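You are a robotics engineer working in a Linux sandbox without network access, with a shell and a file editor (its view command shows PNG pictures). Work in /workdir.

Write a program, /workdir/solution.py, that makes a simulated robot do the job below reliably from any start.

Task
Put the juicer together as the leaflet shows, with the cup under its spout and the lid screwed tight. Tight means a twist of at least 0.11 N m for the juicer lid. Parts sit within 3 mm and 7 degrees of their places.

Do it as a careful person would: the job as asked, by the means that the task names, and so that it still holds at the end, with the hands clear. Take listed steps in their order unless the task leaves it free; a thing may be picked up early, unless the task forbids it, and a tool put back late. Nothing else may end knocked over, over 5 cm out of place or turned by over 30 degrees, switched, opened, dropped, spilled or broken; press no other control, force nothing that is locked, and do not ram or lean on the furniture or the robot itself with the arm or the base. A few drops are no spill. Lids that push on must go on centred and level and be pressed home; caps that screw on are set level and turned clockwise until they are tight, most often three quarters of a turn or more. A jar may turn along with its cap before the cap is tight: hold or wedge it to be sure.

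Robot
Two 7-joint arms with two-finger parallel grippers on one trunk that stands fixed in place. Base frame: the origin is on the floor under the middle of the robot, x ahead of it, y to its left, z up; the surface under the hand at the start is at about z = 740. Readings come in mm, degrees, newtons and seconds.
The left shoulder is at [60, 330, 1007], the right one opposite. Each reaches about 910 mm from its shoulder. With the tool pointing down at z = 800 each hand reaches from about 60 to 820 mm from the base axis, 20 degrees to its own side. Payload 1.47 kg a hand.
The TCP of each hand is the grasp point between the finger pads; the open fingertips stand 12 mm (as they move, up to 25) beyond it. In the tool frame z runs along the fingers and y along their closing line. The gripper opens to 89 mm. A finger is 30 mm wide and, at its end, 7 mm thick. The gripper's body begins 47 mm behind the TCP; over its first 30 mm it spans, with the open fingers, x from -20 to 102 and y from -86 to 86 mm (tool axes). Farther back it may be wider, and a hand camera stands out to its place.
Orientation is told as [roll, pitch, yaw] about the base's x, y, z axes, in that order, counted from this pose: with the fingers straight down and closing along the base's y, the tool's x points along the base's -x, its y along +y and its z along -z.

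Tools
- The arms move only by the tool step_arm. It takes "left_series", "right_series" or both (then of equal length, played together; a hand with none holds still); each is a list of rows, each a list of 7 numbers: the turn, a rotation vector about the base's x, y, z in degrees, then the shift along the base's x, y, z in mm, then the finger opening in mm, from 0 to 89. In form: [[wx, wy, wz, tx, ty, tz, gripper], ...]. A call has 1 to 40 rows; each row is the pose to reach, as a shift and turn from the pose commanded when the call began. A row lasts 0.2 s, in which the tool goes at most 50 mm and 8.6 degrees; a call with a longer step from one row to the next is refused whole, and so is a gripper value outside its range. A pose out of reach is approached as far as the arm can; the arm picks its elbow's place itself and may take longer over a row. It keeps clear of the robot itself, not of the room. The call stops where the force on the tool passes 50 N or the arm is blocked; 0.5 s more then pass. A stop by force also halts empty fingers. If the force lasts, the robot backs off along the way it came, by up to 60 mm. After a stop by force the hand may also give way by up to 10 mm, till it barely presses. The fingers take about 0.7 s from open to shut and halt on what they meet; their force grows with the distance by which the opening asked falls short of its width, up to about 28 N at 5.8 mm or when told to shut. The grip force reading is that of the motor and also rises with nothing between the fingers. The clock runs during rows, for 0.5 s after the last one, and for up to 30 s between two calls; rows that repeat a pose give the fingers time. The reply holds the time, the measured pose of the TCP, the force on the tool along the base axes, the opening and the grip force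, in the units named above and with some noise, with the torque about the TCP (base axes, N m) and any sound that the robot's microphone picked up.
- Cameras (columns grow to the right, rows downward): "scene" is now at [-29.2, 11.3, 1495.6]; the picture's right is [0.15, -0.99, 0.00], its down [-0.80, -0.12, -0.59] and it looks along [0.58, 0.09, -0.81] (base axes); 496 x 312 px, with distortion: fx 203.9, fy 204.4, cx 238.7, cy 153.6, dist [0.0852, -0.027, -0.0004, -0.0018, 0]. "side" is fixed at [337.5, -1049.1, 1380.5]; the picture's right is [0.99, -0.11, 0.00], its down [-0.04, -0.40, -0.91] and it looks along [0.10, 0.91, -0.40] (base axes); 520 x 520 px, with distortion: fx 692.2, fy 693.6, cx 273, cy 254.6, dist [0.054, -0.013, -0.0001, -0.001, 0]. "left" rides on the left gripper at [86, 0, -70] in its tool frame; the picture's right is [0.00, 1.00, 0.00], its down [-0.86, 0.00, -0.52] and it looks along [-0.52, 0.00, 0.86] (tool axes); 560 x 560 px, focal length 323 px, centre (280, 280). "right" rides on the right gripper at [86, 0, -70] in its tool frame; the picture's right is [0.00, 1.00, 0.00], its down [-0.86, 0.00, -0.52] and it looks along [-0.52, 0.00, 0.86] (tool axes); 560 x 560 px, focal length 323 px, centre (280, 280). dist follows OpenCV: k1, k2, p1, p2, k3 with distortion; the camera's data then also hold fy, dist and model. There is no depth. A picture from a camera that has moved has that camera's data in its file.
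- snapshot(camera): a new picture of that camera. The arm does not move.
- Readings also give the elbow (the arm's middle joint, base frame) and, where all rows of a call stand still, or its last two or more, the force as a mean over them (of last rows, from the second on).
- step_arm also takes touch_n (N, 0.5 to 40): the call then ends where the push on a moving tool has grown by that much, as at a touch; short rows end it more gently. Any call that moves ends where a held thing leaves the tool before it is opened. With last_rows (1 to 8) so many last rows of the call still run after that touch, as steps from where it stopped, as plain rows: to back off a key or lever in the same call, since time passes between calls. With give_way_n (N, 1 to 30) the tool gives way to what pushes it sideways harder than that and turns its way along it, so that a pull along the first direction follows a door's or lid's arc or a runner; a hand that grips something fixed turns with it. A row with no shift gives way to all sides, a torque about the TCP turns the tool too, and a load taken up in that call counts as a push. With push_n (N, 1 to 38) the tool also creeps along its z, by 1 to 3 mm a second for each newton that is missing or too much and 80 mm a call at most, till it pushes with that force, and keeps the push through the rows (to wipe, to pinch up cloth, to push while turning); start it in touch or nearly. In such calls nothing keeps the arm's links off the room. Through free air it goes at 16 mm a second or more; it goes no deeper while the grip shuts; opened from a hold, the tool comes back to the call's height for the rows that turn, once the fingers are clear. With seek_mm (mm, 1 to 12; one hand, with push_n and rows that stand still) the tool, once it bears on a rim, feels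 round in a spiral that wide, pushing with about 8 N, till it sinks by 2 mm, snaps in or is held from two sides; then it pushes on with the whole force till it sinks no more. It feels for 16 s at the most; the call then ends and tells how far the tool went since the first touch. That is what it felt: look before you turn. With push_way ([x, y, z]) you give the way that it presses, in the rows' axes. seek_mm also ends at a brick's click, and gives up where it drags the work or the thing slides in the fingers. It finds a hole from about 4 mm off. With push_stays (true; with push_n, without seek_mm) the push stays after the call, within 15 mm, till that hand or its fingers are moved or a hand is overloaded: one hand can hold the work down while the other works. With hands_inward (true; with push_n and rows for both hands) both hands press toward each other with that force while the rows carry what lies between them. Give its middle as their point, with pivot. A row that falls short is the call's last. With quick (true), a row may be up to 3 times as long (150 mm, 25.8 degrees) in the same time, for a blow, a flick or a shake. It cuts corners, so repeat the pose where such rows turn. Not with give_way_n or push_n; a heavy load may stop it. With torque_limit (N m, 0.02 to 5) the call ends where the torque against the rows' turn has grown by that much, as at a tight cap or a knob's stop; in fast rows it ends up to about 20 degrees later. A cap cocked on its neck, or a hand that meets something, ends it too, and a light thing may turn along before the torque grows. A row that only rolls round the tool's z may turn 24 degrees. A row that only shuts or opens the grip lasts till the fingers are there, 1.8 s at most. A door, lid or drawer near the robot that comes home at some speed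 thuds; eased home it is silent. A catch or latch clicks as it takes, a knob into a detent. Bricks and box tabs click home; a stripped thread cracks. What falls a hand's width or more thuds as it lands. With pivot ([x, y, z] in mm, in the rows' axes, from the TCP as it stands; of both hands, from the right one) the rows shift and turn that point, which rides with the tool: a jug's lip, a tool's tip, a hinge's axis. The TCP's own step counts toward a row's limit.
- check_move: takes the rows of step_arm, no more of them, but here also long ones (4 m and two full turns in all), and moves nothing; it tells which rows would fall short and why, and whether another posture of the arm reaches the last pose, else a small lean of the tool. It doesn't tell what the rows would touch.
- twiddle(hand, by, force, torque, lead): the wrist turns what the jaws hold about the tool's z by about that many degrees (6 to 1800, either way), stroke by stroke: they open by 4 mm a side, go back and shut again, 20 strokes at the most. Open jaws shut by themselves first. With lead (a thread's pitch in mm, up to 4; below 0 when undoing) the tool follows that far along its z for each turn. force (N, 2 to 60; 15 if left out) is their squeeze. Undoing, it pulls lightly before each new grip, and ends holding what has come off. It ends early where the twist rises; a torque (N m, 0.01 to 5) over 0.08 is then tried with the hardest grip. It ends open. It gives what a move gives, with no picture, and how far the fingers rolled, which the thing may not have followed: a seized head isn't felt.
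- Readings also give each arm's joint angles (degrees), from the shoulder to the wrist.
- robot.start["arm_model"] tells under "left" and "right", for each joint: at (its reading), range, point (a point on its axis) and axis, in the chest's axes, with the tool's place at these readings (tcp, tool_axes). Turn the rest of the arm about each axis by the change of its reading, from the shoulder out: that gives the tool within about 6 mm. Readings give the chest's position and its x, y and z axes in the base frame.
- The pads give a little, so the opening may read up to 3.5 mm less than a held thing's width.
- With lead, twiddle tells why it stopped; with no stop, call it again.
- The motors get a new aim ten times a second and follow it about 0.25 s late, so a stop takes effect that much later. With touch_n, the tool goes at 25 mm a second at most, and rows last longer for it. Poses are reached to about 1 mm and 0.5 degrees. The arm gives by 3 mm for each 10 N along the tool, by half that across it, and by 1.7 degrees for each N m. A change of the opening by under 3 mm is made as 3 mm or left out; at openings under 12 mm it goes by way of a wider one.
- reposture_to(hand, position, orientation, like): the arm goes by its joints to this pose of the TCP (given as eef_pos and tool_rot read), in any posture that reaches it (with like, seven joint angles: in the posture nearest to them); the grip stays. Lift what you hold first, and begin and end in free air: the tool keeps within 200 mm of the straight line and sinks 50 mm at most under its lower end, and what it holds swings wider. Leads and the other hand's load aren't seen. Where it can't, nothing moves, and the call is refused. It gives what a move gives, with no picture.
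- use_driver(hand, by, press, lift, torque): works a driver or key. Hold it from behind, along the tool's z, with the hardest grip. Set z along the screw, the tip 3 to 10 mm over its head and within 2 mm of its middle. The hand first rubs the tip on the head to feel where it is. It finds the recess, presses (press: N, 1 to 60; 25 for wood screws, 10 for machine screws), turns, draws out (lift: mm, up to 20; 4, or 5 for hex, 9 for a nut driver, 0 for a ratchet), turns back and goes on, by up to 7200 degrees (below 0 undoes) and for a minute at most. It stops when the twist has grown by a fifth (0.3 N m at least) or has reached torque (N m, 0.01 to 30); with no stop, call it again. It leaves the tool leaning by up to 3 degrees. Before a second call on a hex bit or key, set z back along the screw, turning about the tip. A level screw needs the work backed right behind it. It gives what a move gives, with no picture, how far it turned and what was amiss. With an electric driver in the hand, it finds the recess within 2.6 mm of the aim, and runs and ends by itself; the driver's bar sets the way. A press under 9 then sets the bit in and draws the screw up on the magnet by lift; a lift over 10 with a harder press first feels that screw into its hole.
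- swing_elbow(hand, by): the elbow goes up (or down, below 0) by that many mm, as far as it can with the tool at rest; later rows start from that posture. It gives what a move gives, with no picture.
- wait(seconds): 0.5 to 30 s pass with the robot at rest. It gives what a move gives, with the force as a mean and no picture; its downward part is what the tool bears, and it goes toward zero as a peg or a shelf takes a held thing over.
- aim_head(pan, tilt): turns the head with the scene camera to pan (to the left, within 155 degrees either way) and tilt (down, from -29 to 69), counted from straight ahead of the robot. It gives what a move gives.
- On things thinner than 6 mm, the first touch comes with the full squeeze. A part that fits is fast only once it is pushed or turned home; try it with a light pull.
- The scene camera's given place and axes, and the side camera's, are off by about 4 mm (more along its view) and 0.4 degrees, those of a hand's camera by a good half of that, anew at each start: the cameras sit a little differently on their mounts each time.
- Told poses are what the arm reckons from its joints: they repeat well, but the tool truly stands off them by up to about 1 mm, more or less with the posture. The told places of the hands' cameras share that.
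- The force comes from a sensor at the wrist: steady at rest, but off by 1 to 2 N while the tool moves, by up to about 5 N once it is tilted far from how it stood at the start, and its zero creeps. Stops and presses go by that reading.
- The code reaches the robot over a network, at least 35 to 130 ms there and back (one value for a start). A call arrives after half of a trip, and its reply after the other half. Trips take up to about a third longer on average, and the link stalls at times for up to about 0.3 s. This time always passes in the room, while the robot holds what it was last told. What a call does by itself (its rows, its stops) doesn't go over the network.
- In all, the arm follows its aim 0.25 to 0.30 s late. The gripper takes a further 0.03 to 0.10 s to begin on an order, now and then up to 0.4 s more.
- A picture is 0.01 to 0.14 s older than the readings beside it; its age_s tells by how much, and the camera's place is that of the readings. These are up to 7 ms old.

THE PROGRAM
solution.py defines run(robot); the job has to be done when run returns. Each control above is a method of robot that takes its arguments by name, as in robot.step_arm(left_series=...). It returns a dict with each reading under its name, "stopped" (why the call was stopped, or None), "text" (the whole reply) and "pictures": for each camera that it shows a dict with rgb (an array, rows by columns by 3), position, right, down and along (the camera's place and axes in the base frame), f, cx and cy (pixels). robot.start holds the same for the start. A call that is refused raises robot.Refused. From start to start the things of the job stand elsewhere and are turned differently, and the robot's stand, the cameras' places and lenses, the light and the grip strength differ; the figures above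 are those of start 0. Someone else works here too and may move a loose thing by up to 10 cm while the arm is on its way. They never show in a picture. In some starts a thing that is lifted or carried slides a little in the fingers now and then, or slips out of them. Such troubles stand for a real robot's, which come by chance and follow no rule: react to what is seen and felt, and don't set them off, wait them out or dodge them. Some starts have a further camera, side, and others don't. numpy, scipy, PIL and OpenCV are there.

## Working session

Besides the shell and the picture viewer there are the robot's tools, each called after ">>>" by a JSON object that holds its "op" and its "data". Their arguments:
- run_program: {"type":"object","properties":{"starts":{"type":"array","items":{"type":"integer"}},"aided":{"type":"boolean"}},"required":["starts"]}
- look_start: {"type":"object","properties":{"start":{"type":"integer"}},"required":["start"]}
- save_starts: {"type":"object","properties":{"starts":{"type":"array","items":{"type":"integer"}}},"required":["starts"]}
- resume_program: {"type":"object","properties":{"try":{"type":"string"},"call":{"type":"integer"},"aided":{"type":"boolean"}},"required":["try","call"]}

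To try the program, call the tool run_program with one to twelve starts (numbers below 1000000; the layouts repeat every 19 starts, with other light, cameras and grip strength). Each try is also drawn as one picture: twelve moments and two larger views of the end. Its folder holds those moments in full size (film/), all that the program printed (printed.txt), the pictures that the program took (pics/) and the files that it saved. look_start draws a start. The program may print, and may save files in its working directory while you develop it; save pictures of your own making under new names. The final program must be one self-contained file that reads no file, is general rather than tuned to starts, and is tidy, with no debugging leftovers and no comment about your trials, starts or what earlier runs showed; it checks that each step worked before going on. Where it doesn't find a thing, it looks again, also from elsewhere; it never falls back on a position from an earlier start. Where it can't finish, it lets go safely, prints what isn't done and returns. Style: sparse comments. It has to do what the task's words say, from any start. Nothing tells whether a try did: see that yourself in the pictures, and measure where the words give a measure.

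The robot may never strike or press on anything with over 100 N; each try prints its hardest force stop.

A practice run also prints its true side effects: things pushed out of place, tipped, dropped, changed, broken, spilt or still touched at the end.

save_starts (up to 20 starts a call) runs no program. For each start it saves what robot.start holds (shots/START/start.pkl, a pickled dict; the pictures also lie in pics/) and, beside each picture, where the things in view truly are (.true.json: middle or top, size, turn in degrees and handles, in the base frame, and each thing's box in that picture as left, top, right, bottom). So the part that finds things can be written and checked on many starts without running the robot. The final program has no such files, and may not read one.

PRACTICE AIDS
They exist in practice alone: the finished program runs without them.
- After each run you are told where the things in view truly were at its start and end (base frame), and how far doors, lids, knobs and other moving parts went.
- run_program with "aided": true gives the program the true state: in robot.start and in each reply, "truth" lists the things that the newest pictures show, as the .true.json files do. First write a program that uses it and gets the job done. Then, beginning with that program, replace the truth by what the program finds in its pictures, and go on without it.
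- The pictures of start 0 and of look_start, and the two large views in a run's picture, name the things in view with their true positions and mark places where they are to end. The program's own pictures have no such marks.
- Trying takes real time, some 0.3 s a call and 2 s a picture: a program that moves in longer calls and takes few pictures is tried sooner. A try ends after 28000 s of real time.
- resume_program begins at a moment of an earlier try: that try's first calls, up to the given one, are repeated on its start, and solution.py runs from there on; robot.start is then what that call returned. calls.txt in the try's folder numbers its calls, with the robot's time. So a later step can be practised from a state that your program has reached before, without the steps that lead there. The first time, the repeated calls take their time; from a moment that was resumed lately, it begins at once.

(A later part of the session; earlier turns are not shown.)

```bash
cd /workdir && cat src/60_job.py; cat dev/hooks.py; cat dev/ev.sh
```

```text
# ---------------------------------------------------------------- the job

LOOKOUT_HEIGHT = 1130.0
LOOKOUTS = (("left", 480, 400, -90), ("left", 480, 120, -90), ("right", 480, -360, 90), ("right", 480, -80, 100),
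            ("right", 480, -100, -90), ("right", 520, -330, -45), ("right", 450, -200, 180),
            ("left", 480, 200, 90), ("left", 520, 330, 45), ("left", 450, 200, 180))
PARKING = {"left": (320, 480, 1120), "right": (320, -480, 1120)}
SURE, PLAUSIBLE = 0.48, 0.33
PROPPED = (22, 42, 62)
GOES = 12
THREAD_DEPTH, THREAD_LEAD, TIGHT = 4.0, 3.0, 0.2


class Job:
    def __init__(self, robot):
        self.start = robot.start
        readings = {"stopped": None, **robot.start}
        self.arms = {side: Arm(robot, side, readings) for side in HANDS}
        self.working = self.arms["left"]
        self.where = {}
        self.placed = []
        self.places = []
        self.lid_turned = False

    # ---- what is known

    def seat(self, part):
        return self.where[MOTOR] @ frame(part.seat)

    def poses(self):
        return {**self.where, **{part: self.seat(part) for part in self.placed}}

    def room(self, without=None):
        return Room(np.array([column for part, pose in self.poses().items() if part is not without
                              for column in columns(part, pose)]).reshape(-1, 4), self.places)

    def stack(self):
        """The shape of the motor with what has been put on it."""
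        parts = [(part.shape, np.array(part.seat, float)) for part in (MOTOR, *self.placed)]
        return Group([member for member in parts if member[0] is not CUP.body],
                     screens=[member for member in parts if member[0] is CUP.body])

    # ---- getting about

    def travel(self, arm, goal):
        """Goes to above the goal, well over what stands on the way."""
        way = crossing(arm.side, arm.aim, goal, arm.roll)
        if arm.hold:
            arm.cross(goal, cruise_height(way, arm.hold.points, self.room(arm.hold.part)))
        else:
            arm.cross(goal, max(goal[2, 3], TABLE + 200, cruise_height(way, hand_points(OPEN), self.room())))

    def park(self, arm):
        if not arm.parked:
            spots = upright(PARKING[arm.side]) @ TURNS @ pointing_down(ORIGIN, 0)
            self.travel(arm, spots[np.abs(Posture(arm.side, spots).roll - np.clip(arm.roll, -110, 110)).argmin()])
            arm.parked = True

    def arm(self, side):
        """The arm of that side, with the other one out of its way."""
        for other in self.arms.values():
            if other.side != side:
                self.park(other)
        self.working = self.arms[side]
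        return self.working

    # ---- searching

    def go_to_lookout(self, side, tool):
        arm = self.arm(side)
        arm.opening = OPEN
        self.travel(arm, tool)
        return arm

    def lookout_for(self, target, eyes):
        """The hand and tool pose from which the target shows well, and not as from those eyes."""
        options = []
        for side, shoulder in SHOULDERS.items():
            for yaw in YAWS[::3]:
                out = (target - 30 * heading(yaw) - shoulder)[:2]
                tool = pointing_down((*(shoulder[:2] + unit(out) * np.clip(length(out), 260, 570)), LOOKOUT_HEIGHT), yaw)
                eye, arm = apply(tool, CAMERA_MOUNT[:3, 3]), Posture(side, tool)
                off_centre = acos(unit(target - eye) @ tool[:3, :3] @ (-sin(20), 0, cos(20)))
                hidden = self.room().clearance(np.linspace(target, eye, 20)[3:]).min() < 0
                novelty = min([200, *(length(eye - other) for other in eyes)])
                cost = off_centre + 30 * hidden - 0.4 * novelty + 0.03 * abs(arm.roll - self.arms[side].roll)
                if arm.easy:
                    options.append((cost + 12 * (side != self.working.side), side, tool))
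        return min(options, key=lambda option: option[0])[1:]

    def sort_out(self, sightings, views):
        """The best rated sighting of each part that isn't in the place of some other thing."""
        taken, found = list(self.poses().items()), {}
        for seen in sorted(sightings, key=lambda seen: -seen.rating(views)):
            part = seen.part
            clashes = any(length((seen.middle - other.middle(pose))[:2]) < max(part.body.radius, other.body.radius)
                          for other, pose in taken if other.on_table(pose) and part.on_table(seen.pose))
            if part not in found and not clashes:
                found[part] = seen
                taken.append((part, seen.pose))
        return found

    def survey(self, wanted, finders, at_hand=(), hints=()):
        """Looks from one place after another till each wanted part has shown well from three of them."""
        at_hand, hints, rounds = list(at_hand), list(hints), list(LOOKOUTS)
        views, sightings, followed = [], [], []
        while at_hand or hints or rounds:
            if at_hand:
                view = at_hand.pop()
            elif hints:
                view = self.go_to_lookout(*self.lookout_for(hints.pop(0), [view.eye for view in views])).look()
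            else:
                side, x, y, yaw = rounds.pop(0)
                view = self.go_to_lookout(side, pointing_down((x, y, LOOKOUT_HEIGHT), yaw)).look()
            views.append(view)
            new = [Sighting(view, part, pose) for part in wanted for finder in finders for pose in finder(view, part)]
            sightings += [seen for seen in new if seen.own * seen.share > PLAUSIBLE]
            found = self.sort_out(sightings, views)
            missing = [part for part in wanted if part not in found or found[part].rating(views) < SURE]
            if not missing:
                break
            fresh = [seen for seen in sightings if sum(length(seen.middle - place) < 30 for place in followed) < 2]
            leads = self.sort_out(fresh, views)
            if not at_hand and not hints and len(followed) < 8 and all(part in leads for part in missing):
                followed.append(leads[missing[0]].middle)
                hints.append(followed[-1])
        for part, seen in found.items():
            on_table = part.on_table(seen.pose)
            if seen.rating(views) > (SURE if on_table and lean(seen.pose) > 10 else PLAUSIBLE):
                self.where[part] = part.resting(seen.pose) if on_table else seen.pose

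    def search(self, part, near):
        """Looks for a part that has fallen or been moved."""
        finders = [find_standing, partial(find_tipped, leans=part.rests), partial(find_tipped, leans=PROPPED)]
        if length((near - self.seat(part)[:3, 3])[:2]) < 160:
            finders.append(partial(find_perched, seat=self.seat(part)))
        near = np.array([*near[:2], self.room().top(near, 0) + 30])
        self.survey([part], finders, hints=[near, near])

    # ---- measuring

    def calibrate(self):
        for side in HANDS:
            fit = camera_mount(self.start["pictures"][side])
            for _, x, y, yaw in [lookout for lookout in LOOKOUTS if lookout[0] == side][:3]:
                if fit.support > 0.75:
                    break
                arm = self.go_to_lookout(side, pointing_down((x, y, LOOKOUT_HEIGHT), yaw))
                fit = max(fit, camera_mount(arm.picture()), key=lambda candidate: candidate.support)
            self.arms[side].mount = fit.pose

    def locate(self, view, part):
        """The loose part's pose in a close view."""
        expected, fit = self.where[part], None
        if part.on_table(expected) and lean(expected) < 4:
            pose = view.best_of(part.shape, [expected], grid(span(8, 1), span(8, 1), [0]))
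            fit = view.refine(part.shape, turn_to_key(view, part, pose), [3, 3, 1, 0, 0, 3])
        if is_wedged(part, expected):
            fit = view.refine(Above(part.body, SHAFT_END.tips - 2), expected, [0.5, 0.5, 0.2, 0.2, 0.2, 0.5])
        elif fit is None or fit.support < 0.45:
            fit = measure(view, part, expected)
        if fit.support < 0.38 or fit.count < 20:
            raise Trouble(f"the {part.name} is not where it was")
        pose = right_way_round(view, fit.pose) if part is CUP else fit.pose
        return part.resting(pose) if part.on_table(pose) else pose

    def locate_stack(self, view):
        stack = self.stack()
        top = max(part.seat[2] + part.body.height for part in (MOTOR, *self.placed)) * UP
        for yaws, reach, step in (([0], 5, 1), (span(15, 5), 110, 3)):
            pose = view.best_of(stack, [self.where[MOTOR] @ upright(ORIGIN, yaw) for yaw in yaws],
                                grid(span(reach, step), span(reach, step), [0]))
            fit = view.refine(stack, pose, [2, 2, 1, 0.15, 0.15, step], pivot=top)
            if fit.support >= 0.35:
                self.where[MOTOR] = upright(apply(fit.pose, top) - top, bearing(fit.pose[:3, 0]))
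                return
        raise Trouble("the motor is not where it was")

    def check_hold(self, arm, view):
        """Measures how the load lies in the fingers, and takes it out of the view."""
        hold, tool = arm.hold, arm.pose
        part, pads = hold.part, (fingertip(hold.grip.width) - 8) * UP
        fits = []
        for swings, shifts in (([0], grid(span(2, 1), span(2, 1), span(5, 1))),
                               (span(24, 4), grid(span(10, 2), span(2, 2), np.arange(-8, 21, 2)))):
            poses = [tool @ turn_about(pads, (0, swing, 0)) @ inverse(hold.tool) for swing in swings]
            pose = view.best_of(part.shape, poses, shifts @ tool[:3, :3].T)
            pose = turn_to_key(view, part, pose)
            fits.append(view.refine(part.shape, pose, [1.5, 1.5, 3, 2, 2, 2], pivot=apply(hold.tool, pads)))
        fit = fits[1] if fits[1].support > fits[0].support + 0.08 else fits[0]
        if fit.support < 0.3:
            if hold.grip.inside or arm.read("finger_gap") < 1.5:
                arm.hold = None
            raise Trouble(f"the {part.name} does not show in the fingers")
        hold.tool = inverse(fit.pose) @ tool
        view.hide(apply(fit.pose, 1.02 * part.body.cloud))

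    def check_seat(self, arm, part):
        view, seat = arm.look(), self.seat(part)
        pose = view.best_of(part.top, [self.where[part]], grid(span(3, 1), span(3, 1), span(6, 1)))
        fit = view.refine(part.top, pose, [2, 2, 3, 2, 2, 2], prior=self.where[part], pivot=part.body.height * UP)
        wider = measure(view, part, fit.pose)
        if wider.support > fit.support + 0.08:
            fit = wider
        if fit.support < 0.35:
            raise Trouble(f"the {part.name} does not show in its place")
        self.where[part] = fit.pose
        miss = part.middle(fit.pose) - part.middle(seat)
        askew = max(lean(fit.pose), abs(wrap(bearing(fit.pose[:3, 0]) - bearing(seat[:3, 0]))) if part.key else 0)
        if length(miss[:2]) > (3 if part is CUP else 4.5) or abs(miss[2]) > 4.5 or askew > 5:
            print(f"The {part.name} sits {length(miss):.1f} mm and {askew:.0f} degrees off.")
            return False
        return True

    # ---- handling

    def pick(self, side, hold):
        """Takes the part up, unless it turns out to be elsewhere."""
        arm, part, grip = self.arm(side), hold.part, hold.grip
        arm.opening = OPEN
        self.travel(arm, withdrawn(self.where[part] @ hold.tool, HOVER))
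        for distance, tolerance in ((HOVER, 10), (NEAR, 3)):
            expected = self.where[part]
            arm.move(withdrawn(expected @ hold.tool, distance), step=distance / 3)
            pose = self.where[part] = self.locate(arm.look(), part)
            if length(part.middle(pose) - part.middle(expected)) > tolerance or length(turn_between(pose, expected)) > 10:
                return False
            arm.opening = grip.ready
        arm.move(withdrawn(pose @ hold.tool, NEAR), step=10)
        if not arm.feel(pose @ hold.tool):
            raise Trouble(f"the fingers met something over the {part.name}")
        arm.set_fingers(grip.hold)
        if not grip.inside and abs(arm.read("finger_gap") - grip.width) > 4:
            arm.set_fingers(grip.ready)
            raise Trouble(f"the fingers did not close on the {part.name}")
        if part is LID and self.lid_turned:
            self.unscrew(arm)
        arm.hold = replace(hold, tool=inverse(pose) @ arm.pose)
        arm.rise(self.room(part).drop_to(pose) + 15, step=10)
        self.check_hold(arm, arm.look())
        return True

    def tool_for(self, arm, goal):
        """The tool's pose that puts the load at the goal, a round one turned as it hangs."""
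        tool = arm.hold.at(goal)
        yaw = 0 if arm.hold.part.key else bearing(arm.aim[:3, 1]) - bearing(tool[:3, 1])
        return turn_about(goal[:3, 3], yaw * UP) @ tool

    def carry(self, arm, goal):
        hold, room = arm.hold, self.room(arm.hold.part)
        tools, costs = placings(arm.side, hold, goal, room)
        costs += 0.005 * np.abs(Posture(arm.side, tools).roll - arm.roll)
        for i in [0] if hold.part.key else costs.argsort():
            if costs[i] < NEVER and way_is_clear(arm.side, hold, arm.aim, hold.stand_off(tools[i]), room):
                return self.travel(arm, hold.stand_off(tools[i]))
        raise Trouble(f"the {hold.part.name} can't be put down as it is held")

    def lower(self, arm, tool):
        """Lowers the load till it stands; one that is held from inside hangs too loosely to be pressed."""
        arm.feel(shifted(tool, (0 if arm.hold.grip.inside else -2) * UP))

    def let_go(self, arm):
        hold, arm.hold = arm.hold, None
        self.where[hold.part] = arm.pose @ inverse(hold.tool)
        arm.set_fingers(hold.grip.ready)
        self.back_off(arm)

    def back_off(self, arm):
        arm.withdraw(35, step=7)
        arm.opening = OPEN
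        arm.rise(35)

    def insert(self, arm):
        hold, part = arm.hold, arm.hold.part
        for _ in range(6):
            view = arm.look()
            self.check_hold(arm, view)
            self.locate_stack(view)
            goal = shifted(self.seat(part), (THREAD_DEPTH if part is LID else 0) * UP)
            tool = self.tool_for(arm, goal)
            over = shifted(tool, self.room(part).drop_to(goal) * UP)
            aside = hold.stand_off(over)
            spare = np.clip(min(arm.headroom(over), arm.headroom(aside)), 0, 10) * UP
            if arm.aim[2, 3] > over[2, 3] + 35 or apart(arm.aim, aside) > 10:
                arm.move(at_height(aside, max(arm.aim[2, 3], over[2, 3])), step=10)
                arm.feel(shifted(aside, spare), newtons=6)
                continue
            arm.move(shifted(over, spare), step=10)
            self.lower(arm, tool)
            if arm.pose[2, 3] > tool[2, 3] + 2.5 and not hold.grip.inside:
                arm.press(8, seek_mm=4)
            if arm.pose[2, 3] < tool[2, 3] + (8 if hold.grip.inside else 2.5):
                return
            arm.rise(over[2, 3] + 5 - arm.aim[2, 3], step=8)
            arm.move(at_height(aside, arm.aim[2, 3]), step=10)
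        raise Trouble(f"the {part.name} does not go in")

    def tighten(self, arm):
        arm.press(6)
        self.lid_turned = True
        for _ in range(3):
            reply = arm.twiddle(by=360, force=30, torque=TIGHT, lead=THREAD_LEAD)
            if "torque asked for" in reply["text"]:
                return
        raise Trouble("the lid does not get tight")

    def unscrew(self, arm):
        arm.twiddle(by=-400, force=30, lead=-THREAD_LEAD)
        arm.set_fingers(LID.grip.hold)
        self.lid_turned = False

    def set_down(self, arm, spot):
        part = arm.hold.part
        self.carry(arm, spot)
        self.check_hold(arm, arm.look())
        tool = self.tool_for(arm, spot)
        arm.move(at_height(tool, arm.aim[2, 3]))
        self.lower(arm, tool)
        self.let_go(arm)
        pose = self.where[part]
        self.where[part] = part.resting(pose) if lean(pose) > FALLEN else upright((*pose[:2, 3], TABLE), bearing(pose[:3, 0]))

    def attempt(self, part):
        """One go at a step; tells whether the part is now in its place."""
        source, seat, room = self.where[part], self.seat(part), self.room(part)
        direct = lean(source) < FALLEN and plan_transfer(part, part.grip, source, seat, room)
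        plan = direct or plan_relay(part, source, seat, room)
        if not plan:
            raise Trouble(f"no hand can bring the {part.name}")
        if not self.pick(plan.side, plan.hold):
            return False
        arm = self.working
        if not direct:
            self.set_down(arm, plan.goal)
            return False
        self.carry(arm, seat)
        self.insert(arm)
        if part is LID:
            self.tighten(arm)
        self.let_go(arm)
        return self.check_seat(arm, part)

    # ---- when a step goes wrong

    def put_aside(self, arm):
        """Sets the load down on a free place of the table."""
        room = self.room(arm.hold.part)
        for place in room.free_spots(arm.hold.part):
            costs = placings(arm.side, arm.hold, upright(place), room)[1]
            if costs.min() < NEVER:
                return self.set_down(arm, upright(place, YAWS[costs.argmin()]))
        raise Trouble(f"there is no room for the {arm.hold.part.name}")

    def recover(self, part):
        """Frees the hand and finds the part again."""
        arm = self.working
        if arm.hold:
            return self.put_aside(arm)
        self.where.pop(part, None)
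        near = arm.pose[:3, 3]
        self.back_off(arm)
        self.search(part, near)

    def put_in(self, part):
        failed = part not in self.where
        for _ in range(GOES):
            try:
                if failed:
                    self.recover(part)
                if part not in self.where:
                    print(f"The {part.name} is not to be seen.")
                    break
                failed = False
                if self.attempt(part):
                    return
            except Trouble as trouble:
                print(f"Setback: {trouble}.")
                failed = True
        raise Trouble(f"the {part.name} could not be put in")

    def assemble(self):
        self.calibrate()
        self.survey(THINGS, [find_standing], [arm.view(self.start["pictures"][side]) for side, arm in self.arms.items()])
        if MOTOR not in self.where:
            raise Trouble("the motor is not to be seen")
        self.places = [pose[:2, 3] for pose in self.where.values()]
        for part in STEPS:
            self.put_in(part)
            self.placed.append(part)

    def clear_hands(self):
        arm = self.working
        if arm.hold:
            arm.feel(at_height(arm.aim, TABLE + arm.aim[2, 3] - apply(arm.aim, arm.hold.points)[:, 2].min()))
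            self.let_go(arm)
        self.park(arm)
        for other in self.arms.values():
            self.park(other)


def run(robot):
    job = Job(robot)
    for stage in (job.assemble, job.clear_hands):
        try:
            stage()
        except Trouble as trouble:
            print(f"Stopped: {trouble}.")
    missing = [part.name for part in STEPS if part not in job.placed]
    print(f"Not in place: {', '.join(missing)}." if missing else "The juicer is assembled and its lid is tight.")


# ======== development hooks ========
import pickle, time as _time, traceback
_N = dict(motor='juicer motor', cup='juice cup', bowl='juicer bowl', cage='wiper cage', sieve='juicer sieve', auger='juicer auger', lid='juicer lid', pusher='food pusher')
_G = dict(truth={}, n=0, tag='', fit=None, job=None, calls=0)
def _true(name):
    t = _G['truth'].get(_N[name])
    if t is None: return None
    c = np.array(t['centre'], float) - {'motor': 41, 'bowl': 24}.get(name, 0) * heading(t['yaw'])
    return c, t
def _err(part, pose):
    r = _true(part.name)
    if r is None or pose is None: return ''
    c, t = r; h = t['size'][2] if t['tilt'] == 0 else part.body.height
    e = apply(pose, (0, 0, h / 2)) - c
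    return f"err {e.round(1)} lean {lean(pose):.1f}/{t['tilt']}" + (f" dyaw {wrap(bearing(pose[:3,0])-t['yaw']):.1f}" if part.key else '')
def _say(*a): print(f"[{_G['calls']} {_G['job'].arms['left'].readings['time_s']:.0f}s]", *a, file=open('log.txt', 'a'))
_call = Arm.call
def call(self, control, **kw):
    _G['calls'] += 1
    try: rep = _call(self, control, **kw)
    except Trouble as t:
        _say('  ** CALL', control, t, 'at', self.pose[:3, 3]); raise
    for t in rep.get('truth') or []:
        if t['name'] not in _N.values(): continue
        old = _G['truth'].get(t['name']); held = [a.hold and _N[a.hold.part.name] for a in _G['job'].arms.values()]
        if old and t['name'] not in held and (np.linalg.norm(np.subtract(old['centre'], t['centre'])) > 3.5 or abs(old['tilt'] - t['tilt']) > 4):
            _say('  ** TRUTH MOVED', t['name'], old['centre'], '->', t['centre'], 'tilt', t['tilt'], 'during', control, _G['tag'], self.side[0], self.pose[:3, 3].round())
        _G['truth'][t['name']] = t
    extra = [l[:260] for l in rep.get('text', '').split('\n') if not l.startswith(('left', 'right', 'chest', 'head', 'time', 'stops so far'))]
    if control == 'snapshot':
        _G['n'] += 1; p = rep['pictures'][self.side]; j = _G['job']
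        pickle.dump(dict(pic=p, cam=self.side, truth=dict(_G['truth']), rep={k: v for k, v in self.readings.items() if k not in ('pictures', 'arm_model')}, mount=self.mount, aim=self.aim, load=self.hold and self.hold.part.name, held=self.hold and self.hold.tool,
                         where={k.name: v for k, v in j.where.items()}, placed=[k.name for k in j.placed], places=j.places), open(f"snap_{_G['n']:03d}_{_G['tag']}.pkl", 'wb'))
    elif extra or control in ('reposture_to',) or 'push_n' in kw:
        _say('   ', control, self.side[0], self.pose[:3, 3], 'F', self.read('force'), 'j', np.round(self.read('joint angles')), extra)
    return rep
Arm.call = call
_refine = View.refine
def refine(*a, **k):
    f = _refine(*a, **k); _G['fit'] = f; return f
View.refine = refine
_best = best_fit
def best_fit(fits):
    f = _G['fit'] = _best(fits); return f
def _sup(): return f"#{_G['n']} sup {_G['fit'].support:.2f}/{_G['fit'].count}"
def _wrap(cls, name, before=None, after=None):
    inner = getattr(cls, name)
    def outer(self, *a, **k):
        if before: before(self, *a)
        try: r = inner(self, *a, **k)
        except Trouble as t:
            if not getattr(t, 'told', 0): _say('  !! TROUBLE in', name, t, _sup()); t.told = 1
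            raise
        if after: after(self, r, *a)
        return r
    setattr(cls, name, outer)
def _tag(t): _G['tag'] = t
_wrap(Job, 'sort_out', None, lambda s, r, x, v: len(r) < 3 and _G.get('sorted') != _G['n'] and (_G.update(sorted=_G['n']), _say('    sorted', f"#{_G['n']}", [f'{p.name} {x.rating(v):.2f} {x.middle.round()} {lean(x.pose):.0f}' for p, x in r.items()])))
_wrap(Job, 'survey', lambda s, w, *a: _tag('survey' if len(w) > 1 else 'search_' + w[0].name), lambda s, r, w, *a: [_say('survey' if len(w) > 1 else '  ** FOUND', f"#{_G['n']}", p.name, p in s.where and p.middle(s.where[p]).round(), _err(p, s.where.get(p))) for p in w])
def _pk(s, side, h):
    t = s.where[h.part] @ h.tool; p = Posture(side, t); _tag('pick_' + h.part.name)
    _say('PICK', h.part.name, side, f"yaw {wrap(bearing(t[:3,0])+180):.0f} tilt {180-lean(t):.0f} beta {180-lean(h.tool):.0f} room {p.headroom:.0f} j", np.round(p.joints))
_wrap(Job, 'pick', _pk)
_wrap(Job, 'locate', None, lambda s, r, v, p: _say('  locate', _sup(), _err(p, r)))
_wrap(Job, 'locate_stack', None, lambda s, r, v: _say('  stack', _sup(), _err(MOTOR, s.where[MOTOR])))
_wrap(Job, 'check_hold', None, lambda s, r, a, v: _say('  hold', _sup(), 'in hand', inverse(a.hold.tool)[:3, 3].round(1), 'gap', a.read('finger_gap'), _err(a.hold.part, a.pose @ inverse(a.hold.tool)), 'j', np.round(a.read('joint angles'))))
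_wrap(Job, 'insert', lambda s, a: _tag('insert_' + a.hold.part.name), lambda s, r, a: _say('  inserted', (a.pose @ inverse(a.hold.tool) - s.seat(a.hold.part))[:3, 3].round(1), 'F', a.read('force')))
_wrap(Job, 'check_seat', lambda s, a, p: _tag('check_' + p.name), lambda s, r, a, p: _say('  seated' if r else '  !! NOT SEATED', _sup(), (s.where[p] - s.seat(p))[:3, 3].round(1), _err(p, s.where[p]), 'TRUE', _true(p.name) and (_true(p.name)[0] - apply(upright(_true('motor')[0] * [1, 1, 0], _true('motor')[1]['yaw']), p.seat))[:2].round(1), _true(p.name) and _true(p.name)[1]['foot_top_z']))
_wrap(Job, 'set_down', lambda s, a, spot: (_tag('down_' + a.hold.part.name), _say('SET DOWN', spot[:2, 3])))
_wrap(Job, 'attempt')
_wrap(Job, 'recover', lambda s, p: (_tag('recover_' + p.name), _say('RECOVER', p.name, s.working.hold and 'held', s.working.pose[:3, 3])))
_init = Job.__init__
def init(self, robot):
    _init(self, robot); _G.update(job=self, truth={t['name']: t for t in robot.start.get('truth') or []}, n=0, calls=0)
Job.__init__ = init
_run = run
def run(robot):
    t = _time.time(); np.set_printoptions(suppress=True, linewidth=200)
    _run(robot); print('real', round(_time.time() - t), 'cpu', round(_time.process_time()))
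#!/bin/sh
for d in "$@"; do echo "=== $d"; grep -E "\*\*|!!|SET DOWN" $d/log.txt | grep -v -E "TRUTH MOVED wiper cage.*pick_cage|TROUBLE.*(slipped|practice)" | sed 's/  */ /g; s/\.0\b//g; s/juicer //; s/step_arm //' | cut -c1-${W:-190}; done
```

```bash
cd /workdir && W=150 dev/ev.sh runs/029_start* | head -150; awk 'length>120{print FILENAME": "FNR": "length}' src/*.py
```

```text
=== runs/029_start1
[37 86s] SET DOWN [400. 40.]
[97 182s] ** INJECTED drop of bowl at [575.5 377. 845.5]
[98 184s] ** TRUTH MOVED bowl [587, 437, 841] -> [554, 493, 782] tilt 0 during pick_bowl l [576. 377. 846.]
[100 187s] ** TRUTH MOVED juice cup [634, 132, 794] -> [641, 121, 800] tilt 17 during recover_bowl l [593. 346. 854.]
[101 188s] ** TRUTH MOVED juice cup [641, 121, 800] -> [634, 131, 794] tilt 0 during recover_bowl l [591. 346. 882.]
[113 254s] ** FOUND #20 bowl [567. 514. 782.] err [0.4 1. 0. ] lean 0/0 dyaw 0.3
[178 381s] SET DOWN [500. -20.]
[227 462s] ** CALL the auger slipped out of the fingers at [391.4 148.1 867.6]
[228 464s] ** TRUTH MOVED auger [390, 148, 778] -> [382, 151, 778] tilt 0 during recover_auger l [391. 148. 902.]
[236 496s] ** FOUND #43 auger [382. 151. 778.] err [0.3 0.4 0. ] lean 0/0
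[250 530s] ** CALL the auger slipped out of the fingers at [382.1 150.8 967.5]
[251 532s] ** TRUTH MOVED auger [381, 151, 818] -> [374, 135, 778] tilt 0 during recover_auger l [ 382. 151. 1002.]
[259 558s] ** FOUND #48 auger [374. 135. 778.] err [-0.1 -0.4 0. ] lean 0/0
[277 593s] ** INJECTED drop of auger at [ 520.4 138.6 1061.9]
[278 594s] ** TRUTH MOVED auger [520, 138, 1012] -> [525, 147, 907] tilt 0 during insert_auger l [ 520. 139. 1062.]
[290 640s] ** FOUND #55 auger [524. 148. 909.] err [-0.5 0.6 1.6] lean 2.4/0
[317 717s] !! NOT SEATED #60 sup 0.77/101 [-0.7 0.9 -5.4] err [-1.2 -0. -4.2] lean 1.8/0 TRUE [-0.4 1.3] [869, 945]
[355 769s] ** CALL the lid slipped out of the fingers at [ 379. -106. 1005.4]
[356 771s] ** TRUTH MOVED lid [379, -106, 823] -> [365, -96, 783] tilt 0 during recover_lid l [ 378. -106. 1040.]
[364 799s] ** FOUND #70 lid [366. -97. 783.] err [ 0.9 -1.3 0.5] lean 0/0
=== runs/029_start10
[150 250s] ** INJECTED drop of auger at [ 611.8 104. 1061.7]
[151 252s] ** TRUTH MOVED auger [612, 104, 1012] -> [619, 120, 907] tilt 0 during insert_auger l [ 612. 103. 1062.]
[167 324s] ** FOUND #32 auger [619. 121. 907.] err [0.2 1.2 0.2] lean 2.3/0
=== runs/029_start12
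[116 195s] SET DOWN [440. 0.]
[159 265s] ** TRUTH MOVED auger [344, 95, 778] -> [405, 66, 778] tilt 0 during pick_auger l [345. 96. 858.]
[161 266s] !! TROUBLE in locate the auger is not where it was #32 sup 0.14/101
[175 319s] ** FOUND #35 auger [406. 67. 778.] err [1.2 0.9 0. ] lean 0/0
[193 358s] ** INJECTED drop of auger at [ 626.6 117.3 1062.4]
[194 359s] ** TRUTH MOVED auger [626, 116, 1013] -> [612, 112, 907] tilt 0 during insert_auger l [ 627. 117. 1062.]
[215 460s] ** FOUND #43 auger [613. 114. 906.] err [ 0.6 1.9 -1. ] lean 1.4/0
=== runs/029_start13
[77 154s] ** INJECTED drop of bowl at [623.8 180.5 813. ]
[78 155s] ** TRUTH MOVED bowl [676, 191, 832] -> [734, 224, 782] tilt 0 during pick_bowl l [624. 181. 813.]
[96 243s] ** FOUND #17 bowl [753. 209. 782.] err [0.4 0.8 0. ] lean 0/0 dyaw -0.1
[101 277s] ** TRUTH MOVED bowl [734, 223, 782] -> [796, 215, 782] tilt 0 during pick_bowl l [717. 250. 862.]
[103 278s] !! TROUBLE in locate the bowl is not where it was #19 sup 0.20/376
[119 351s] ** FOUND #22 bowl [815. 200. 782.] err [0.6 1. 0. ] lean 0/0 dyaw -0.8
[133 400s] SET DOWN [380. 80.]
[239 557s] ** CALL the auger slipped out of the fingers at [ 368.6 345.4 1061.1]
[240 558s] ** TRUTH MOVED auger [368, 345, 818] -> [420, 342, 778] tilt 0 during recover_auger l [ 368. 346. 1096.]
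[251 596s] ** FOUND #47 auger [420. 345. 783.] err [0.1 2.7 5.5] lean 1.2/0
[270 642s] ** INJECTED drop of auger at [ 533.3 -33.9 1061.9]
[271 643s] ** TRUTH MOVED auger [532, -33, 1012] -> [541, -29, 907] tilt 0 during insert_auger l [ 534. -34. 1062.]
[287 705s] ** FOUND #54 auger [543. -29. 906.] err [ 1.6 0.3 -1.3] lean 1.7/0
[381 921s] ** TRUTH MOVED bowl [518, -35, 902] -> [516, -36, 921] tilt 1 during insert_lid l [ 539. -30. 1037.]
[381 921s] ** TRUTH MOVED wiper cage [542, -28, 893] -> [540, -29, 912] tilt 1 during insert_lid l [ 539. -30. 1037.]
[381 921s] ** TRUTH MOVED sieve [541, -28, 899] -> [540, -29, 918] tilt 1 during insert_lid l [ 539. -30. 1037.]
[381 921s] ** TRUTH MOVED auger [540, -28, 907] -> [540, -29, 926] tilt 1 during insert_lid l [ 539. -30. 1037.]
[382 922s] ** TRUTH MOVED bowl [516, -36, 921] -> [517, -35, 930] tilt 0 during insert_lid l [ 540. -29. 1046.]
[382 922s] ** TRUTH MOVED wiper cage [540, -29, 912] -> [540, -28, 921] tilt 0 during insert_lid l [ 540. -29. 1046.]
[382 922s] ** TRUTH MOVED sieve [540, -29, 918] -> [540, -28, 927] tilt 0 during insert_lid l [ 540. -29. 1046.]
[382 922s] ** TRUTH MOVED auger [540, -29, 926] -> [540, -28, 935] tilt 0 during insert_lid l [ 540. -29. 1046.]
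[383 924s] ** TRUTH MOVED bowl [517, -35, 930] -> [520, -8, 933] tilt 7 during insert_lid l [ 546. 12. 1046.]
[383 924s] ** TRUTH MOVED wiper cage [540, -28, 921] -> [544, -2, 922] tilt 7 during insert_lid l [ 546. 12. 1046.]
[383 924s] ** TRUTH MOVED sieve [540, -28, 927] -> [543, -1, 928] tilt 7 during insert_lid l [ 546. 12. 1046.]
[383 924s] ** TRUTH MOVED auger [540, -28, 935] -> [544, 0, 936] tilt 7 during insert_lid l [ 546. 12. 1046.]
[386 927s] ** TRUTH MOVED bowl [521, -8, 933] -> [518, -34, 937] tilt 0 during insert_lid l [ 541. -29. 1053.]
[386 927s] ** TRUTH MOVED wiper cage [545, -2, 922] -> [542, -27, 928] tilt 0 during insert_lid l [ 541. -29. 1053.]
[386 927s] ** TRUTH MOVED sieve [544, -1, 928] -> [541, -26, 934] tilt 0 during insert_lid l [ 541. -29. 1053.]
[386 927s] ** TRUTH MOVED auger [545, 0, 936] -> [541, -27, 942] tilt 0 during insert_lid l [ 541. -29. 1053.]
[387 929s] ** TRUTH MOVED bowl [518, -34, 937] -> [518, -34, 902] tilt 0 during insert_lid l [ 542. -29. 1018.]
[387 929s] ** TRUTH MOVED wiper cage [542, -27, 928] -> [542, -27, 893] tilt 0 during insert_lid l [ 542. -29. 1018.]
[387 929s] ** TRUTH MOVED sieve [541, -26, 934] -> [541, -27, 899] tilt 0 during insert_lid l [ 542. -29. 1018.]
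[387 929s] ** TRUTH MOVED auger [541, -27, 942] -> [541, -28, 907] tilt 0 during insert_lid l [ 542. -29. 1018.]
=== runs/029_start16
[157 274s] ** INJECTED drop of auger at [ 561.3 -29.9 1061.1]
[158 275s] ** TRUTH MOVED auger [560, -31, 1012] -> [573, -23, 907] tilt 0 during insert_auger l [ 561. -30. 1061.]
[175 342s] ** FOUND #32 auger [574. -23. 907.] err [1.1 0.1 0.4] lean 3.3/0
=== runs/029_start3
[148 242s] ** INJECTED drop of auger at [ 480.9 46.8 1060.3]
[149 244s] ** TRUTH MOVED auger [481, 47, 1011] -> [493, 55, 907] tilt 0 during insert_auger l [ 481. 46. 1061.]
[162 303s] ** FOUND #31 auger [495. 56. 905.] err [ 1.7 0.8 -2. ] lean 2.1/0
=== runs/029_start5
[38 87s] SET DOWN [480. 200.]
[102 194s] ** INJECTED drop of bowl at [585.6 262.4 847.5]
[103 195s] ** TRUTH MOVED bowl [653, 242, 809] -> [653, 262, 785] tilt 83 during pick_bowl l [586. 262. 847.]
[118 266s] ** FOUND #21 bowl [636. 251. 793.] err [2.1 0.6 9.7] lean 83/83 dyaw -0.9
[131 314s] SET DOWN [600. 340.]
[145 340s] ** TRUTH MOVED bowl [620, 356, 782] -> [624, 389, 782] tilt 0 during pick_bowl l [562. 378. 891.]
[146 342s] ** TRUTH MOVED bowl [624, 389, 782] -> [627, 410, 782] tilt 0 during wait pick_bowl l [562. 378. 891.]
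[147 342s] !! TROUBLE in locate the bowl is not where it was #26 sup 0.13/351
[159 409s] ** FOUND #29 bowl [609. 394. 782.] err [ 0.8 -1.6 0. ] lean 0/0 dyaw 0.3
[257 575s] ** INJECTED drop of auger at [ 501.9 58.9 1061.4]
[258 576s] ** TRUTH MOVED auger [502, 59, 1011] -> [524, 76, 924] tilt 64 during insert_auger l [ 502. 59. 1062.]
[270 623s] ** FOUND #51 auger [523. 75. 924.] err [-0.9 -0.7 0.5] lean 64.2/64
[283 656s] SET DOWN [600. -60.]
=== runs/029_start6
[86 172s] ** INJECTED drop of bowl at [546.3 309.6 847.6]
[87 173s] ** TRUTH MOVED bowl [558, 371, 821] -> [543, 347, 782] tilt 0 during pick_bowl l [545. 310. 848.]
[101 244s] ** FOUND #19 bowl [533. 369. 782.] err [-0.9 -0.4 0. ] lean 0/0 dyaw -1
[200 418s] ** INJECTED drop of auger at [ 460. 28. 1062.3]
[201 419s] ** TRUTH MOVED auger [461, 28, 1013] -> [467, 39, 907] tilt 0 during insert_auger l [ 460. 28. 1062.]
[214 472s] ** FOUND #41 auger [468. 36. 901.] err [ 0.7 -3.4 -6.1] lean 0.9/0
src/50_plan.py: 171: 123
src/60_job.py: 81: 121
src/60_job.py: 226: 122
src/60_job.py: 321: 126
src/60_job.py: 383: 121
```

```bash
cd /workdir && grep -n "" runs/029_start13/log.txt | sed -n '/PICK lid/,$p' | grep -v "TRUTH MOVED" | cut -c1-330; sed -n '/^ *37[0-9]/,/^ *39[0-9]/p' runs/029_start13/calls.txt | cut -c1-220; grep -l "TRUTH MOVED juicer bowl.*insert_lid" runs/0*/log.txt
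```

```text
143:[358 872s] PICK lid left yaw 60 tilt 0 beta 0 room 266 j [ 61.  40.   0.  85.   0.  55. -59.]
144:[360 878s]     reposture_to l [ 368.1 -217.1 1023.8] F [-0.1, 0.1, 0.4] j [ 62.  33.  -2.  62.   1.  85. -60.] []
145:[363 882s]   locate #67 sup 0.71/236 err [ 0.7 -0.7  0.5] lean 0.0/0
146:[366 884s]   locate #68 sup 0.71/234 err [ 0.7 -1.   0.5] lean 0.0/0
147:[372 891s]   hold #69 sup 0.69/171 in hand [-0.1 -0.3 76.2] gap 48.8 err [-0.2 -0.6  1.2] lean 0.5/0 j [ 61.  37.  -1.  83.   1.  60. -60.]
148:[376 897s]   hold #70 sup 0.70/172 in hand [ 0.3 -0.3 76.2] gap 48.8 err [ 0.4 -0.9  1.9] lean 0.5/1 j [ 41.  22. -11.  75.   5.  84. -67.]
149:[376 897s]   stack #70 sup 0.92/164 err [-0.   0.1  0.6] lean 0.0/0 dyaw 0.1
150:[378 902s]     step_arm l [ 540.9  -28.8 1018.3] F [-0.4, 0.4, 0.6] j [ 43.  26.  -9.  75.   4.  80. -63.] ["stopped in row 8 (left hand): the force on the tool changed by as much as was asked; the commanded pose now lies on the row's line, as far along as the tool got"]
151:[379 903s]     step_arm l [ 540.9  -28.8 1018.3] F [0.1, 0.0, 1.0] j [ 43.  26.  -9.  75.   4.  80. -63.] ["stopped in row 2 (left hand): the force on the tool changed by as much as was asked; the commanded pose now lies on the row's line, as far along as the tool got"]
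152:[380 920s]     step_arm l [ 541.   -28.2 1017.5] F [3.2, 2.4, 8.1] j [ 42.  25.  -8.  75.   3.  80. -62.] ['the left tool went since the first touch: [0.1, 0.6, -0.8]']
165:[385 925s]   hold #71 sup 0.66/182 in hand [ 8.1 -0.5 78. ] gap 48.8 err [ 0.7 -0.2  1.4] lean 7.3/7 j [ 39.  22.  -8.  76.   3.  83. -66.]
166:[385 925s]   stack #71 sup 0.52/161 err [0.8 2.1 1.2] lean 0.0/0 dyaw -0.1
175:[387 929s]   inserted [-0.2 -0.5  4.5] F [-0.1, -1.0, -0.2]
176:[388 930s]     step_arm l [ 541.4  -29.1 1018.1] F [-0.1, -2.2, 2.3] j [ 44.  31.  -7.  67.  -3.  87. -60.] []
177:[389 959s]     twiddle l [ 540.7  -39.  1027.2] F [0.4, 0.2, 0.5] j [ 34.  31.   9.  64. -11.  88. -93.] ['fingers rolled: 231.0', 'strokes: 4', 'stopped: the twist at the wrist rose to the torque asked for']
178:[394 964s]   seated #72 sup 0.76/242 [ 0.2 -2.5  0.5] err [-0.2 -0.   2.2] lean 0.1/0 TRUE [ 1.1 -0.2] [934.0, 1021.0]
179:[394 964s] PICK pusher right yaw -180 tilt 0 beta 0 room 514 j [ -2. -18.  -0. 159.   0.  40.  -2.]
180:[396 971s]     reposture_to l [ 320.1  479.9 1119.7] F [0.5, -0.4, 0.7] j [-30. -33.   0. 122.  -0.  91. -90.] []
181:[398 975s]     reposture_to r [ 372.8 -341.6 1119.7] F [-0.1, -0.3, 1.0] j [ -2. -31.   0. 120.  -0.  91.  -2.] []
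182:[401 980s]   locate #73 sup 0.68/151 err [-0.6  0.8  0. ] lean 0.0/0
183:[404 982s]   locate #74 sup 0.70/149 err [-0.5  0.8  0. ] lean 0.0/0
184:[410 990s]   hold #75 sup 0.72/109 in hand [ -1.1  -0.1 101.4] gap 22.1 err [-0.6  0.1 -1.1] lean 0.4/0 j [ -2. -24.  -0. 155.  -0.  48.  -2.]
185:[414 997s]   hold #76 sup 0.76/110 in hand [ -0.4  -0.1 101.4] gap 22.1 err [-1.3  0.1 -0.4] lean 0.4/0 j [ 21.  28.  20.  48. -10. 105.   4.]
186:[414 997s]   stack #76 sup 0.66/360 err [-0.1  1.  -0.9] lean 0.0/0 dyaw 0.1
187:[416 1003s]     step_arm r [ 542.2  -27.  1055.9] F [-0.4, -0.2, 1.1] j [17. 21. 20. 77. -7. 85.  4.] ["stopped in row 18 (right hand): the force on the tool changed by as much as was asked; the commanded pose now lies on the row's line, as far along as the tool got"]
188:[416 1003s]   inserted [-0.5  0.1  0.4] F [-0.4, -0.2, 1.1]
189:[421 1008s]   seated #77 sup 0.67/120 [0.2 0.3 1.2] err [-0.7  0.7  0.3] lean 0.3/0 TRUE [1.1 0.8] [955.0, 1047.0]
370 890.1 s step_arm
371 891.2 s wait
372 891.2 s snapshot
373 893.5 s step_arm
374 896.3 s step_arm
375 897.3 s wait
376 897.4 s snapshot
377 899.2 s step_arm
378 901.6 s step_arm
379 902.8 s step_arm
380 920.1 s step_arm
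381 921.4 s step_arm
382 922.4 s step_arm
383 924.0 s step_arm
384 925.0 s wait
385 925.1 s snapshot
386 926.9 s step_arm
387 929.1 s step_arm
388 930.4 s step_arm
389 959.4 s twiddle
390 960.6 s step_arm
runs/029_start13/log.txt
```

```bash
cd /workdir && for d in runs/02[2-9]_*; do echo "$d $(sed -n '/PICK lid/,/PICK pusher/p' $d/log.txt | grep -E 'inserted|seek|felt' | cut -c1-200 | tr '\n' '|')"; done | cut -c1-260
```

```text
runs/022_start10 [167 265s]   inserted [ 0.3 -0.2  4.5] F [0.0, 0.0, 3.0]|
runs/022_start11 [204 336s]   inserted [0.2 0.8 4.3] F [0.7, 1.3, 2.5]|
runs/022_start12 [210 337s]   inserted [-0.1 -0.9  4.7] F [0.3, 0.4, 3.0]|
runs/022_start13 [192 300s]   inserted [-0.3 -0.1  4.3] F [0.2, -0.1, 2.7]|
runs/022_start14 [169 263s]   inserted [0.  1.  4.5] F [-0.5, -0.6, 3.0]|
runs/022_start15 [183 298s]   inserted [0.1 0.8 4.6] F [-1.5, -0.4, 3.0]|
runs/022_start16 [177 288s]   inserted [-0.3  0.7  4.4] F [-0.3, 0.9, 2.5]|
runs/022_start17 [255 365s]   inserted [0.2 0.3 4.2] F [-1.1, 0.0, 0.9]|
runs/022_start18 [289 438s]   inserted [-0.1  0.3  4.5] F [-0.8, -0.6, -0.3]|
runs/022_start8 [201 310s]   inserted [-0.6  0.7  4.8] F [-0.3, -0.7, 0.2]|
runs/022_start9 [190 292s]   inserted [ 0.1 -0.5  4.6] F [-0.2, 0.3, -0.5]|
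runs/023_start13 
runs/023_start3 
runs/023_start8 
runs/024_start1 [303 503s]   inserted [-0.3 -1.   4.5] F [0.2, 0.2, -0.2]|
runs/024_start10 [229 376s]   inserted [0.7 0.1 4.8] F [0.8, 0.1, 3.1]|
runs/024_start13 [242 400s]   inserted [-0.2 -0.   4.5] F [-0.4, 0.6, 3.1]|
runs/024_start16 [406 729s]   inserted [ 1.1 -0.3  5.1] F [0.0, 0.0, 2.5]|
runs/024_start17 
runs/024_start3 
runs/024_start5 [259 435s]   inserted [0.7 0.7 4.5] F [-0.1, 0.4, 0.1]|
runs/024_start8 [293 497s]   inserted [-0.   0.1  4.3] F [-1.4, -0.7, 3.2]|
runs/025_start0 
runs/025_start11 
runs/025_start12 
runs/025_start2 
runs/025_start4 [318 630s]   inserted [0.2 0.3 4.9] F [0.1, 0.1, 0.0]|
runs/025_start6 [390 843s]   inserted [ 0.2 -0.6  4.6] F [-1.8, 0.3, 2.9]|
runs/025_start7 
runs/025_start9 
runs/026_start114 [218 367s]   inserted [ 1.3 -0.5  4.5] F [-1.0, 0.4, 2.4]|
runs/026_start115 [218 354s]   inserted [-0.7 -0.1  4.4] F [-0.3, -0.6, -0.1]|
runs/026_start116 [280 513s]   inserted [ 0.4 -0.2  4.6] F [-0.5, -0.1, 0.7]|
runs/026_start117 [178 292s]   inserted [-0.5 -0.1  4.5] F [-0.5, 0.0, 2.5]|
runs/026_start118 [178 286s]   inserted [ 0.4 -0.3  5.2] F [-0.6, -0.4, 0.0]|
runs/026_start119 [332 581s]   inserted [-0.1 -0.4  4.4] F [1.0, 0.4, 0.2]|
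runs/026_start120 [173 285s]   inserted [0.8 0.5 4.4] F [0.3, -0.7, 3.0]|
runs/026_start121 [173 283s]   inserted [0.2 0.5 4.5] F [1.2, 0.5, 2.6]|
runs/026_start122 [179 293s]   inserted [0.1 0.7 4.5] F [0.0, 1.1, 3.4]|
runs/026_start123 [200 338s]   inserted [-0.1 -0.8  5.1] F [0.0, 0.1, 4.0]|
runs/027_start124 [278 483s]   inserted [0.9 0.4 4.8] F [0.4, -0.3, 0.1]|
runs/027_start125 [231 402s]   inserted [0.5 0.5 4.9] F [0.6, 0.4, 2.0]|
runs/027_start126 [192 306s]   inserted [1.1 0.2 4.9] F [0.5, 0.3, 4.4]|
runs/027_start127 [200 336s]   inserted [0.4 0.1 4.7] F [1.5, 1.1, 3.1]|
runs/027_start128 [199 351s]   inserted [0.  1.2 5.1] F [-0.2, 0.5, 0.6]|
runs/027_start129 [197 341s]   inserted [ 0.2 -0.5  4.2] F [-1.0, 0.9, 2.6]|
runs/027_start130 
runs/027_start131 [177 284s]   inserted [0.7 0.1 4.8] F [1.1, 0.9, 3.2]|
runs/027_start132 [192 306s]   inserted [ 0.2 -0.5  4.4] F [-1.2, -0.1, 0.3]|
runs/028_start0 [338 770s]   inserted [ 0.3 -0.1  4.5] F [-0.1, 0.4, 0.3]|
runs/028_start1 [333 766s]   inserted [ 0.3 -0.6  4.4] F [0.0, -1.3, 2.6]|
runs/028_start10 
runs/028_start12 [312 654s]   inserted [ 0.  -0.1  4.4] F [0.2, 1.0, -0.1]|
runs/028_start14 
runs/028_start15 [256 487s]   inserted [-0.  -0.5  4.6] F [-0.7, 0.1, 0.1]|
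runs/028_start2 
runs/028_start3 
runs/029_start1 [383 844s]   inserted [ 0.8 -0.8  4.3] F [0.8, 0.0, -0.9]|
runs/029_start10 [210 409s]   inserted [ 0.6 -0.7  4.6] F [-0.1, 0.2, 2.9]|
runs/029_start12 [259 546s]   inserted [ 0.2 -0.1  4.1] F [0.5, 0.5, 2.8]|
runs/029_start13 [387 929s]   inserted [-0.2 -0.5  4.5] F [-0.1, -1.0, -0.2]|
runs/029_start16 [218 424s]   inserted [ 0.6 -0.3  4.3] F [-1.0, -1.2, 2.2]|
runs/029_start3 [205 391s]   inserted [ 0.1 -0.2  4.8] F [0.2, -0.4, 0.2]|
runs/029_start5 [339 737s]   inserted [0.6 0.2 4.9] F [1.6, 0.7, -1.9]|
runs/029_start6 [258 558s]   inserted [-0.3 -0.8  5. ] F [0.0, -0.4, 0.0]|
```

```bash
cd /workdir && for d in runs/02[2-9]_*; do sed -n '/PICK lid/,/PICK pusher/p' $d/log.txt | grep -E ' hold #|twiddle' | sed -E 's/.*in hand (\[[^]]*\]).*err (\[[^]]*\]) lean ([0-9.\/]*).*/\1 \3/; s/.*twiddle . (\[[^]]*\]).*rolled: ([0-9.-]*).*/TW \2/' | tr '\n' '|' | sed "s#^#${d#runs/} #; s/  */ /g"; echo; done | grep -v '^$' | cut -c1-200
```

```text
022_start10 [-0.1 0.2 76.9] 0.3/0|[ 0.3 0.2 76.9] 0.6/0|TW 279.0|
022_start11 [-0.3 0.2 76.9] 0.1/0|[ 0.1 0.3 76.7] 0.2/0|TW 262.0|
022_start12 [-0.4 -0.1 76.5] 0.1/0|[ 0. -0.2 76.5] 0.4/0|TW 270.0|
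022_start13 [-0.2 -0.2 76.1] 0.1/0|[ 0.3 -0.1 78.7] 0.5/0|TW 221.0|
022_start14 [-0.2 -0.2 76. ] 0.2/0|[ 0. -0. 76.] 0.3/0|TW 273.0|
022_start15 [ 0.4 0.2 77.6] 0.1/0|[ 0.8 0.3 77.4] 0.1/0|TW 276.0|
022_start16 [ 0. 0. 77.2] 0.1/0|[ 0.4 0.2 77.1] 0.3/0|TW 285.0|
022_start17 [-0.2 -0.1 75.1] 0.6/0|[-0. -0. 75.2] 0.5/0|TW 272.0|
022_start18 [ 0.2 0.2 77.6] 0.3/0|[ 0.2 0.1 82.1] 0.2/0|TW 272.0|
022_start8 [ 0.9 -0.1 76.6] 0.2/0|[ 1.1 -0.1 76.6] 0.1/0|TW 263.0|
022_start9 [-0.2 -0.1 76.3] 0.2/0|[ 0.2 -0.2 76. ] 0.2/0|TW 279.0|
024_start1 [ 1.6 0.2 76.1] 0.2/0|[ 1.9 0.1 76. ] 0.3/0|TW 246.0|
024_start10 [-0. 0.2 76.8] 0.2/0|[ 0.5 0.1 76.6] 0.2/0|TW 276.0|
024_start13 [-0.7 -0.2 76.3] 0.5/0|[-0.4 -0.1 79.9] 0.8/1|TW 231.0|
024_start16 [-0.1 0.1 76.7] 0.5/0|[ 0.6 0.1 76.6] 0.7/0|TW 274.0|
024_start5 [ 0.2 0.2 76.9] 0.7/0|[ 0.8 0.2 76.9] 0.7/1|TW 270.0|
024_start8 [ 0.9 0.1 76.8] 0.2/0|[ 1. 0.2 76.8] 0.4/0|TW 274.0|
025_start4 [-0.4 0.1 77.1] 0.5/0|[-0.1 0.2 76.9] 0.1/0|[ 0.1 0.2 77.5] 10.1/10|[ 0.3 0.1 77.4] 0.2/0|TW 271.0|
025_start6 [ 0.4 0.4 76.9] 0.5/0|[-70.6 -0.4 12.7] 115.6/116|[-70.7 -0.3 13. ] 0.2/0|[ 0.4 0.2 77.4] 0.1/0|[ 0.6 0.1 77.3] 0.2/0|TW 277.0|
026_start114 [ 0.4 0. 78.5] 0.1/0|[ 1. 0.2 78.6] 0.6/0|TW 279.0|
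026_start115 [ 0.1 0.1 78.5] 0.3/0|[ 0.4 0. 78.4] 0.1/0|TW 269.0|
026_start116 [ 0.6 0.1 77. ] 0.5/0|[ 0.9 0. 77.6] 0.5/0|TW 275.0|
026_start117 [-0.4 0.2 78.1] 0.2/0|[-0.1 0.2 78. ] 0.1/0|TW 271.0|
026_start118 [ 0.1 -0.2 76.3] 0.6/0|[ 0.4 -0.3 76.2] 0.1/1|TW 280.0|
026_start119 [ 0.5 0. 78.1] 0.1/0|[-0.1 0.1 78. ] 0.1/0|[ 0.3 0.2 77.8] 0.1/0|TW 278.0|
026_start120 [-0.7 -0.3 77.4] 0.5/0|[-0.2 -0.2 77.6] 0.5/0|TW 270.0|
026_start121 [ 0.7 -0.2 77.3] 0.1/0|[ 0.9 -0.1 77.4] 0.3/0|TW 271.0|
026_start122 [-0. -0.3 76.4] 0.2/0|[-0.2 -0.2 76.3] 0.5/0|TW 279.0|
026_start123 [ 0.4 -0.1 77. ] 0.0/0|[ 0.7 -0.2 76.6] 0.5/0|TW 266.0|
027_start124 [-0.3 0.4 76.5] 0.5/0|[ 0.5 0.2 76.8] 0.3/0|[ 0.8 0.1 76.8] 0.2/0|TW 274.0|
027_start125 [-0.3 0.5 76.8] 0.5/0|[ 0.1 0.7 76.9] 0.7/1|TW 266.0|
027_start126 [-0.1 0.1 78.3] 0.3/0|[ 0.3 0.2 78. ] 0.2/0|TW 263.0|
027_start127 [-0.2 0.1 77.6] 0.5/0|[ 0.4 0.1 77.4] 0.5/0|TW 260.0|
027_start128 [ 0.3 0.1 77. ] 0.4/0|[ 0.6 0.3 76.9] 0.5/1|TW 274.0|
027_start129 [ 0.8 0.1 77.2] 0.2/0|[-0.4 0.1 78. ] 0.5/0|TW 280.0|
027_start131 [ 0.1 0.2 76.4] 0.1/0|[ 0.4 0.2 76.3] 0.5/0|TW 265.0|
027_start132 [ 0.2 -0. 76. ] 0.2/0|[ 0.4 0. 75.9] 0.1/0|TW 270.0|
028_start0 [-0. 0. 76.6] 0.1/0|[ 0.6 -0.1 76.4] 0.1/0|TW 279.0|
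028_start1 [ 0.7 -0.1 76.1] 0.1/0|[ 1.1 -0.2 76. ] 0.1/0|TW 266.0|
028_start12 [ 0.1 0.1 77.7] 0.2/0|[-0.9 -0. 78.1] 0.4/0|TW 279.0|
028_start14 [-0. -0.2 77.3] 0.3/0|[ 0.2 -0.4 77.4] 0.0/0|
028_start15 [ 0.1 0.2 76.9] 0.5/0|[ 0.5 0.1 76.8] 0.7/0|TW 270.0|
028_start2 [ 0.2 0.2 76.3] 0.0/0|[ 0.5 0.2 76.3] 0.2/0|
029_start1 [ 0.2 0.1 75.9] 0.3/0|[ 0.2 -0. 75.9] 0.2/0|[ 0.6 -0.1 81.2] 0.2/0|TW 269.0|
029_start10 [-0.3 -0. 77.1] 0.1/0|[ 0.1 -0.1 76.9] 0.4/0|TW 256.0|
029_start12 [ 0.6 -0.2 77.9] 0.2/0|[-0.6 -0.1 78.4] 0.8/0|TW 279.0|
029_start13 [-0.1 -0.3 76.2] 0.5/0|[ 0.3 -0.3 76.2] 0.5/1|[ 8.1 -0.5 78. ] 7.3/7|TW 231.0|
029_start16 [ 0.1 -0. 76.9] 0.1/0|[ 0.6 0.1 77. ] 0.4/0|TW 228.0|
029_start3 [-0.4 0. 76.3] 0.4/0|[-0.2 0. 76.2] 0.2/0|TW 271.0|
029_start5 [ 0.5 0.2 77. ] 0.5/0|[ 1. 0.1 76.6] 0.4/0|TW 281.0|
029_start6 [-0.5 -0.1 76.7] 0.4/0|[-0.3 -0.1 76.7] 0.2/1|TW 277.0|
```

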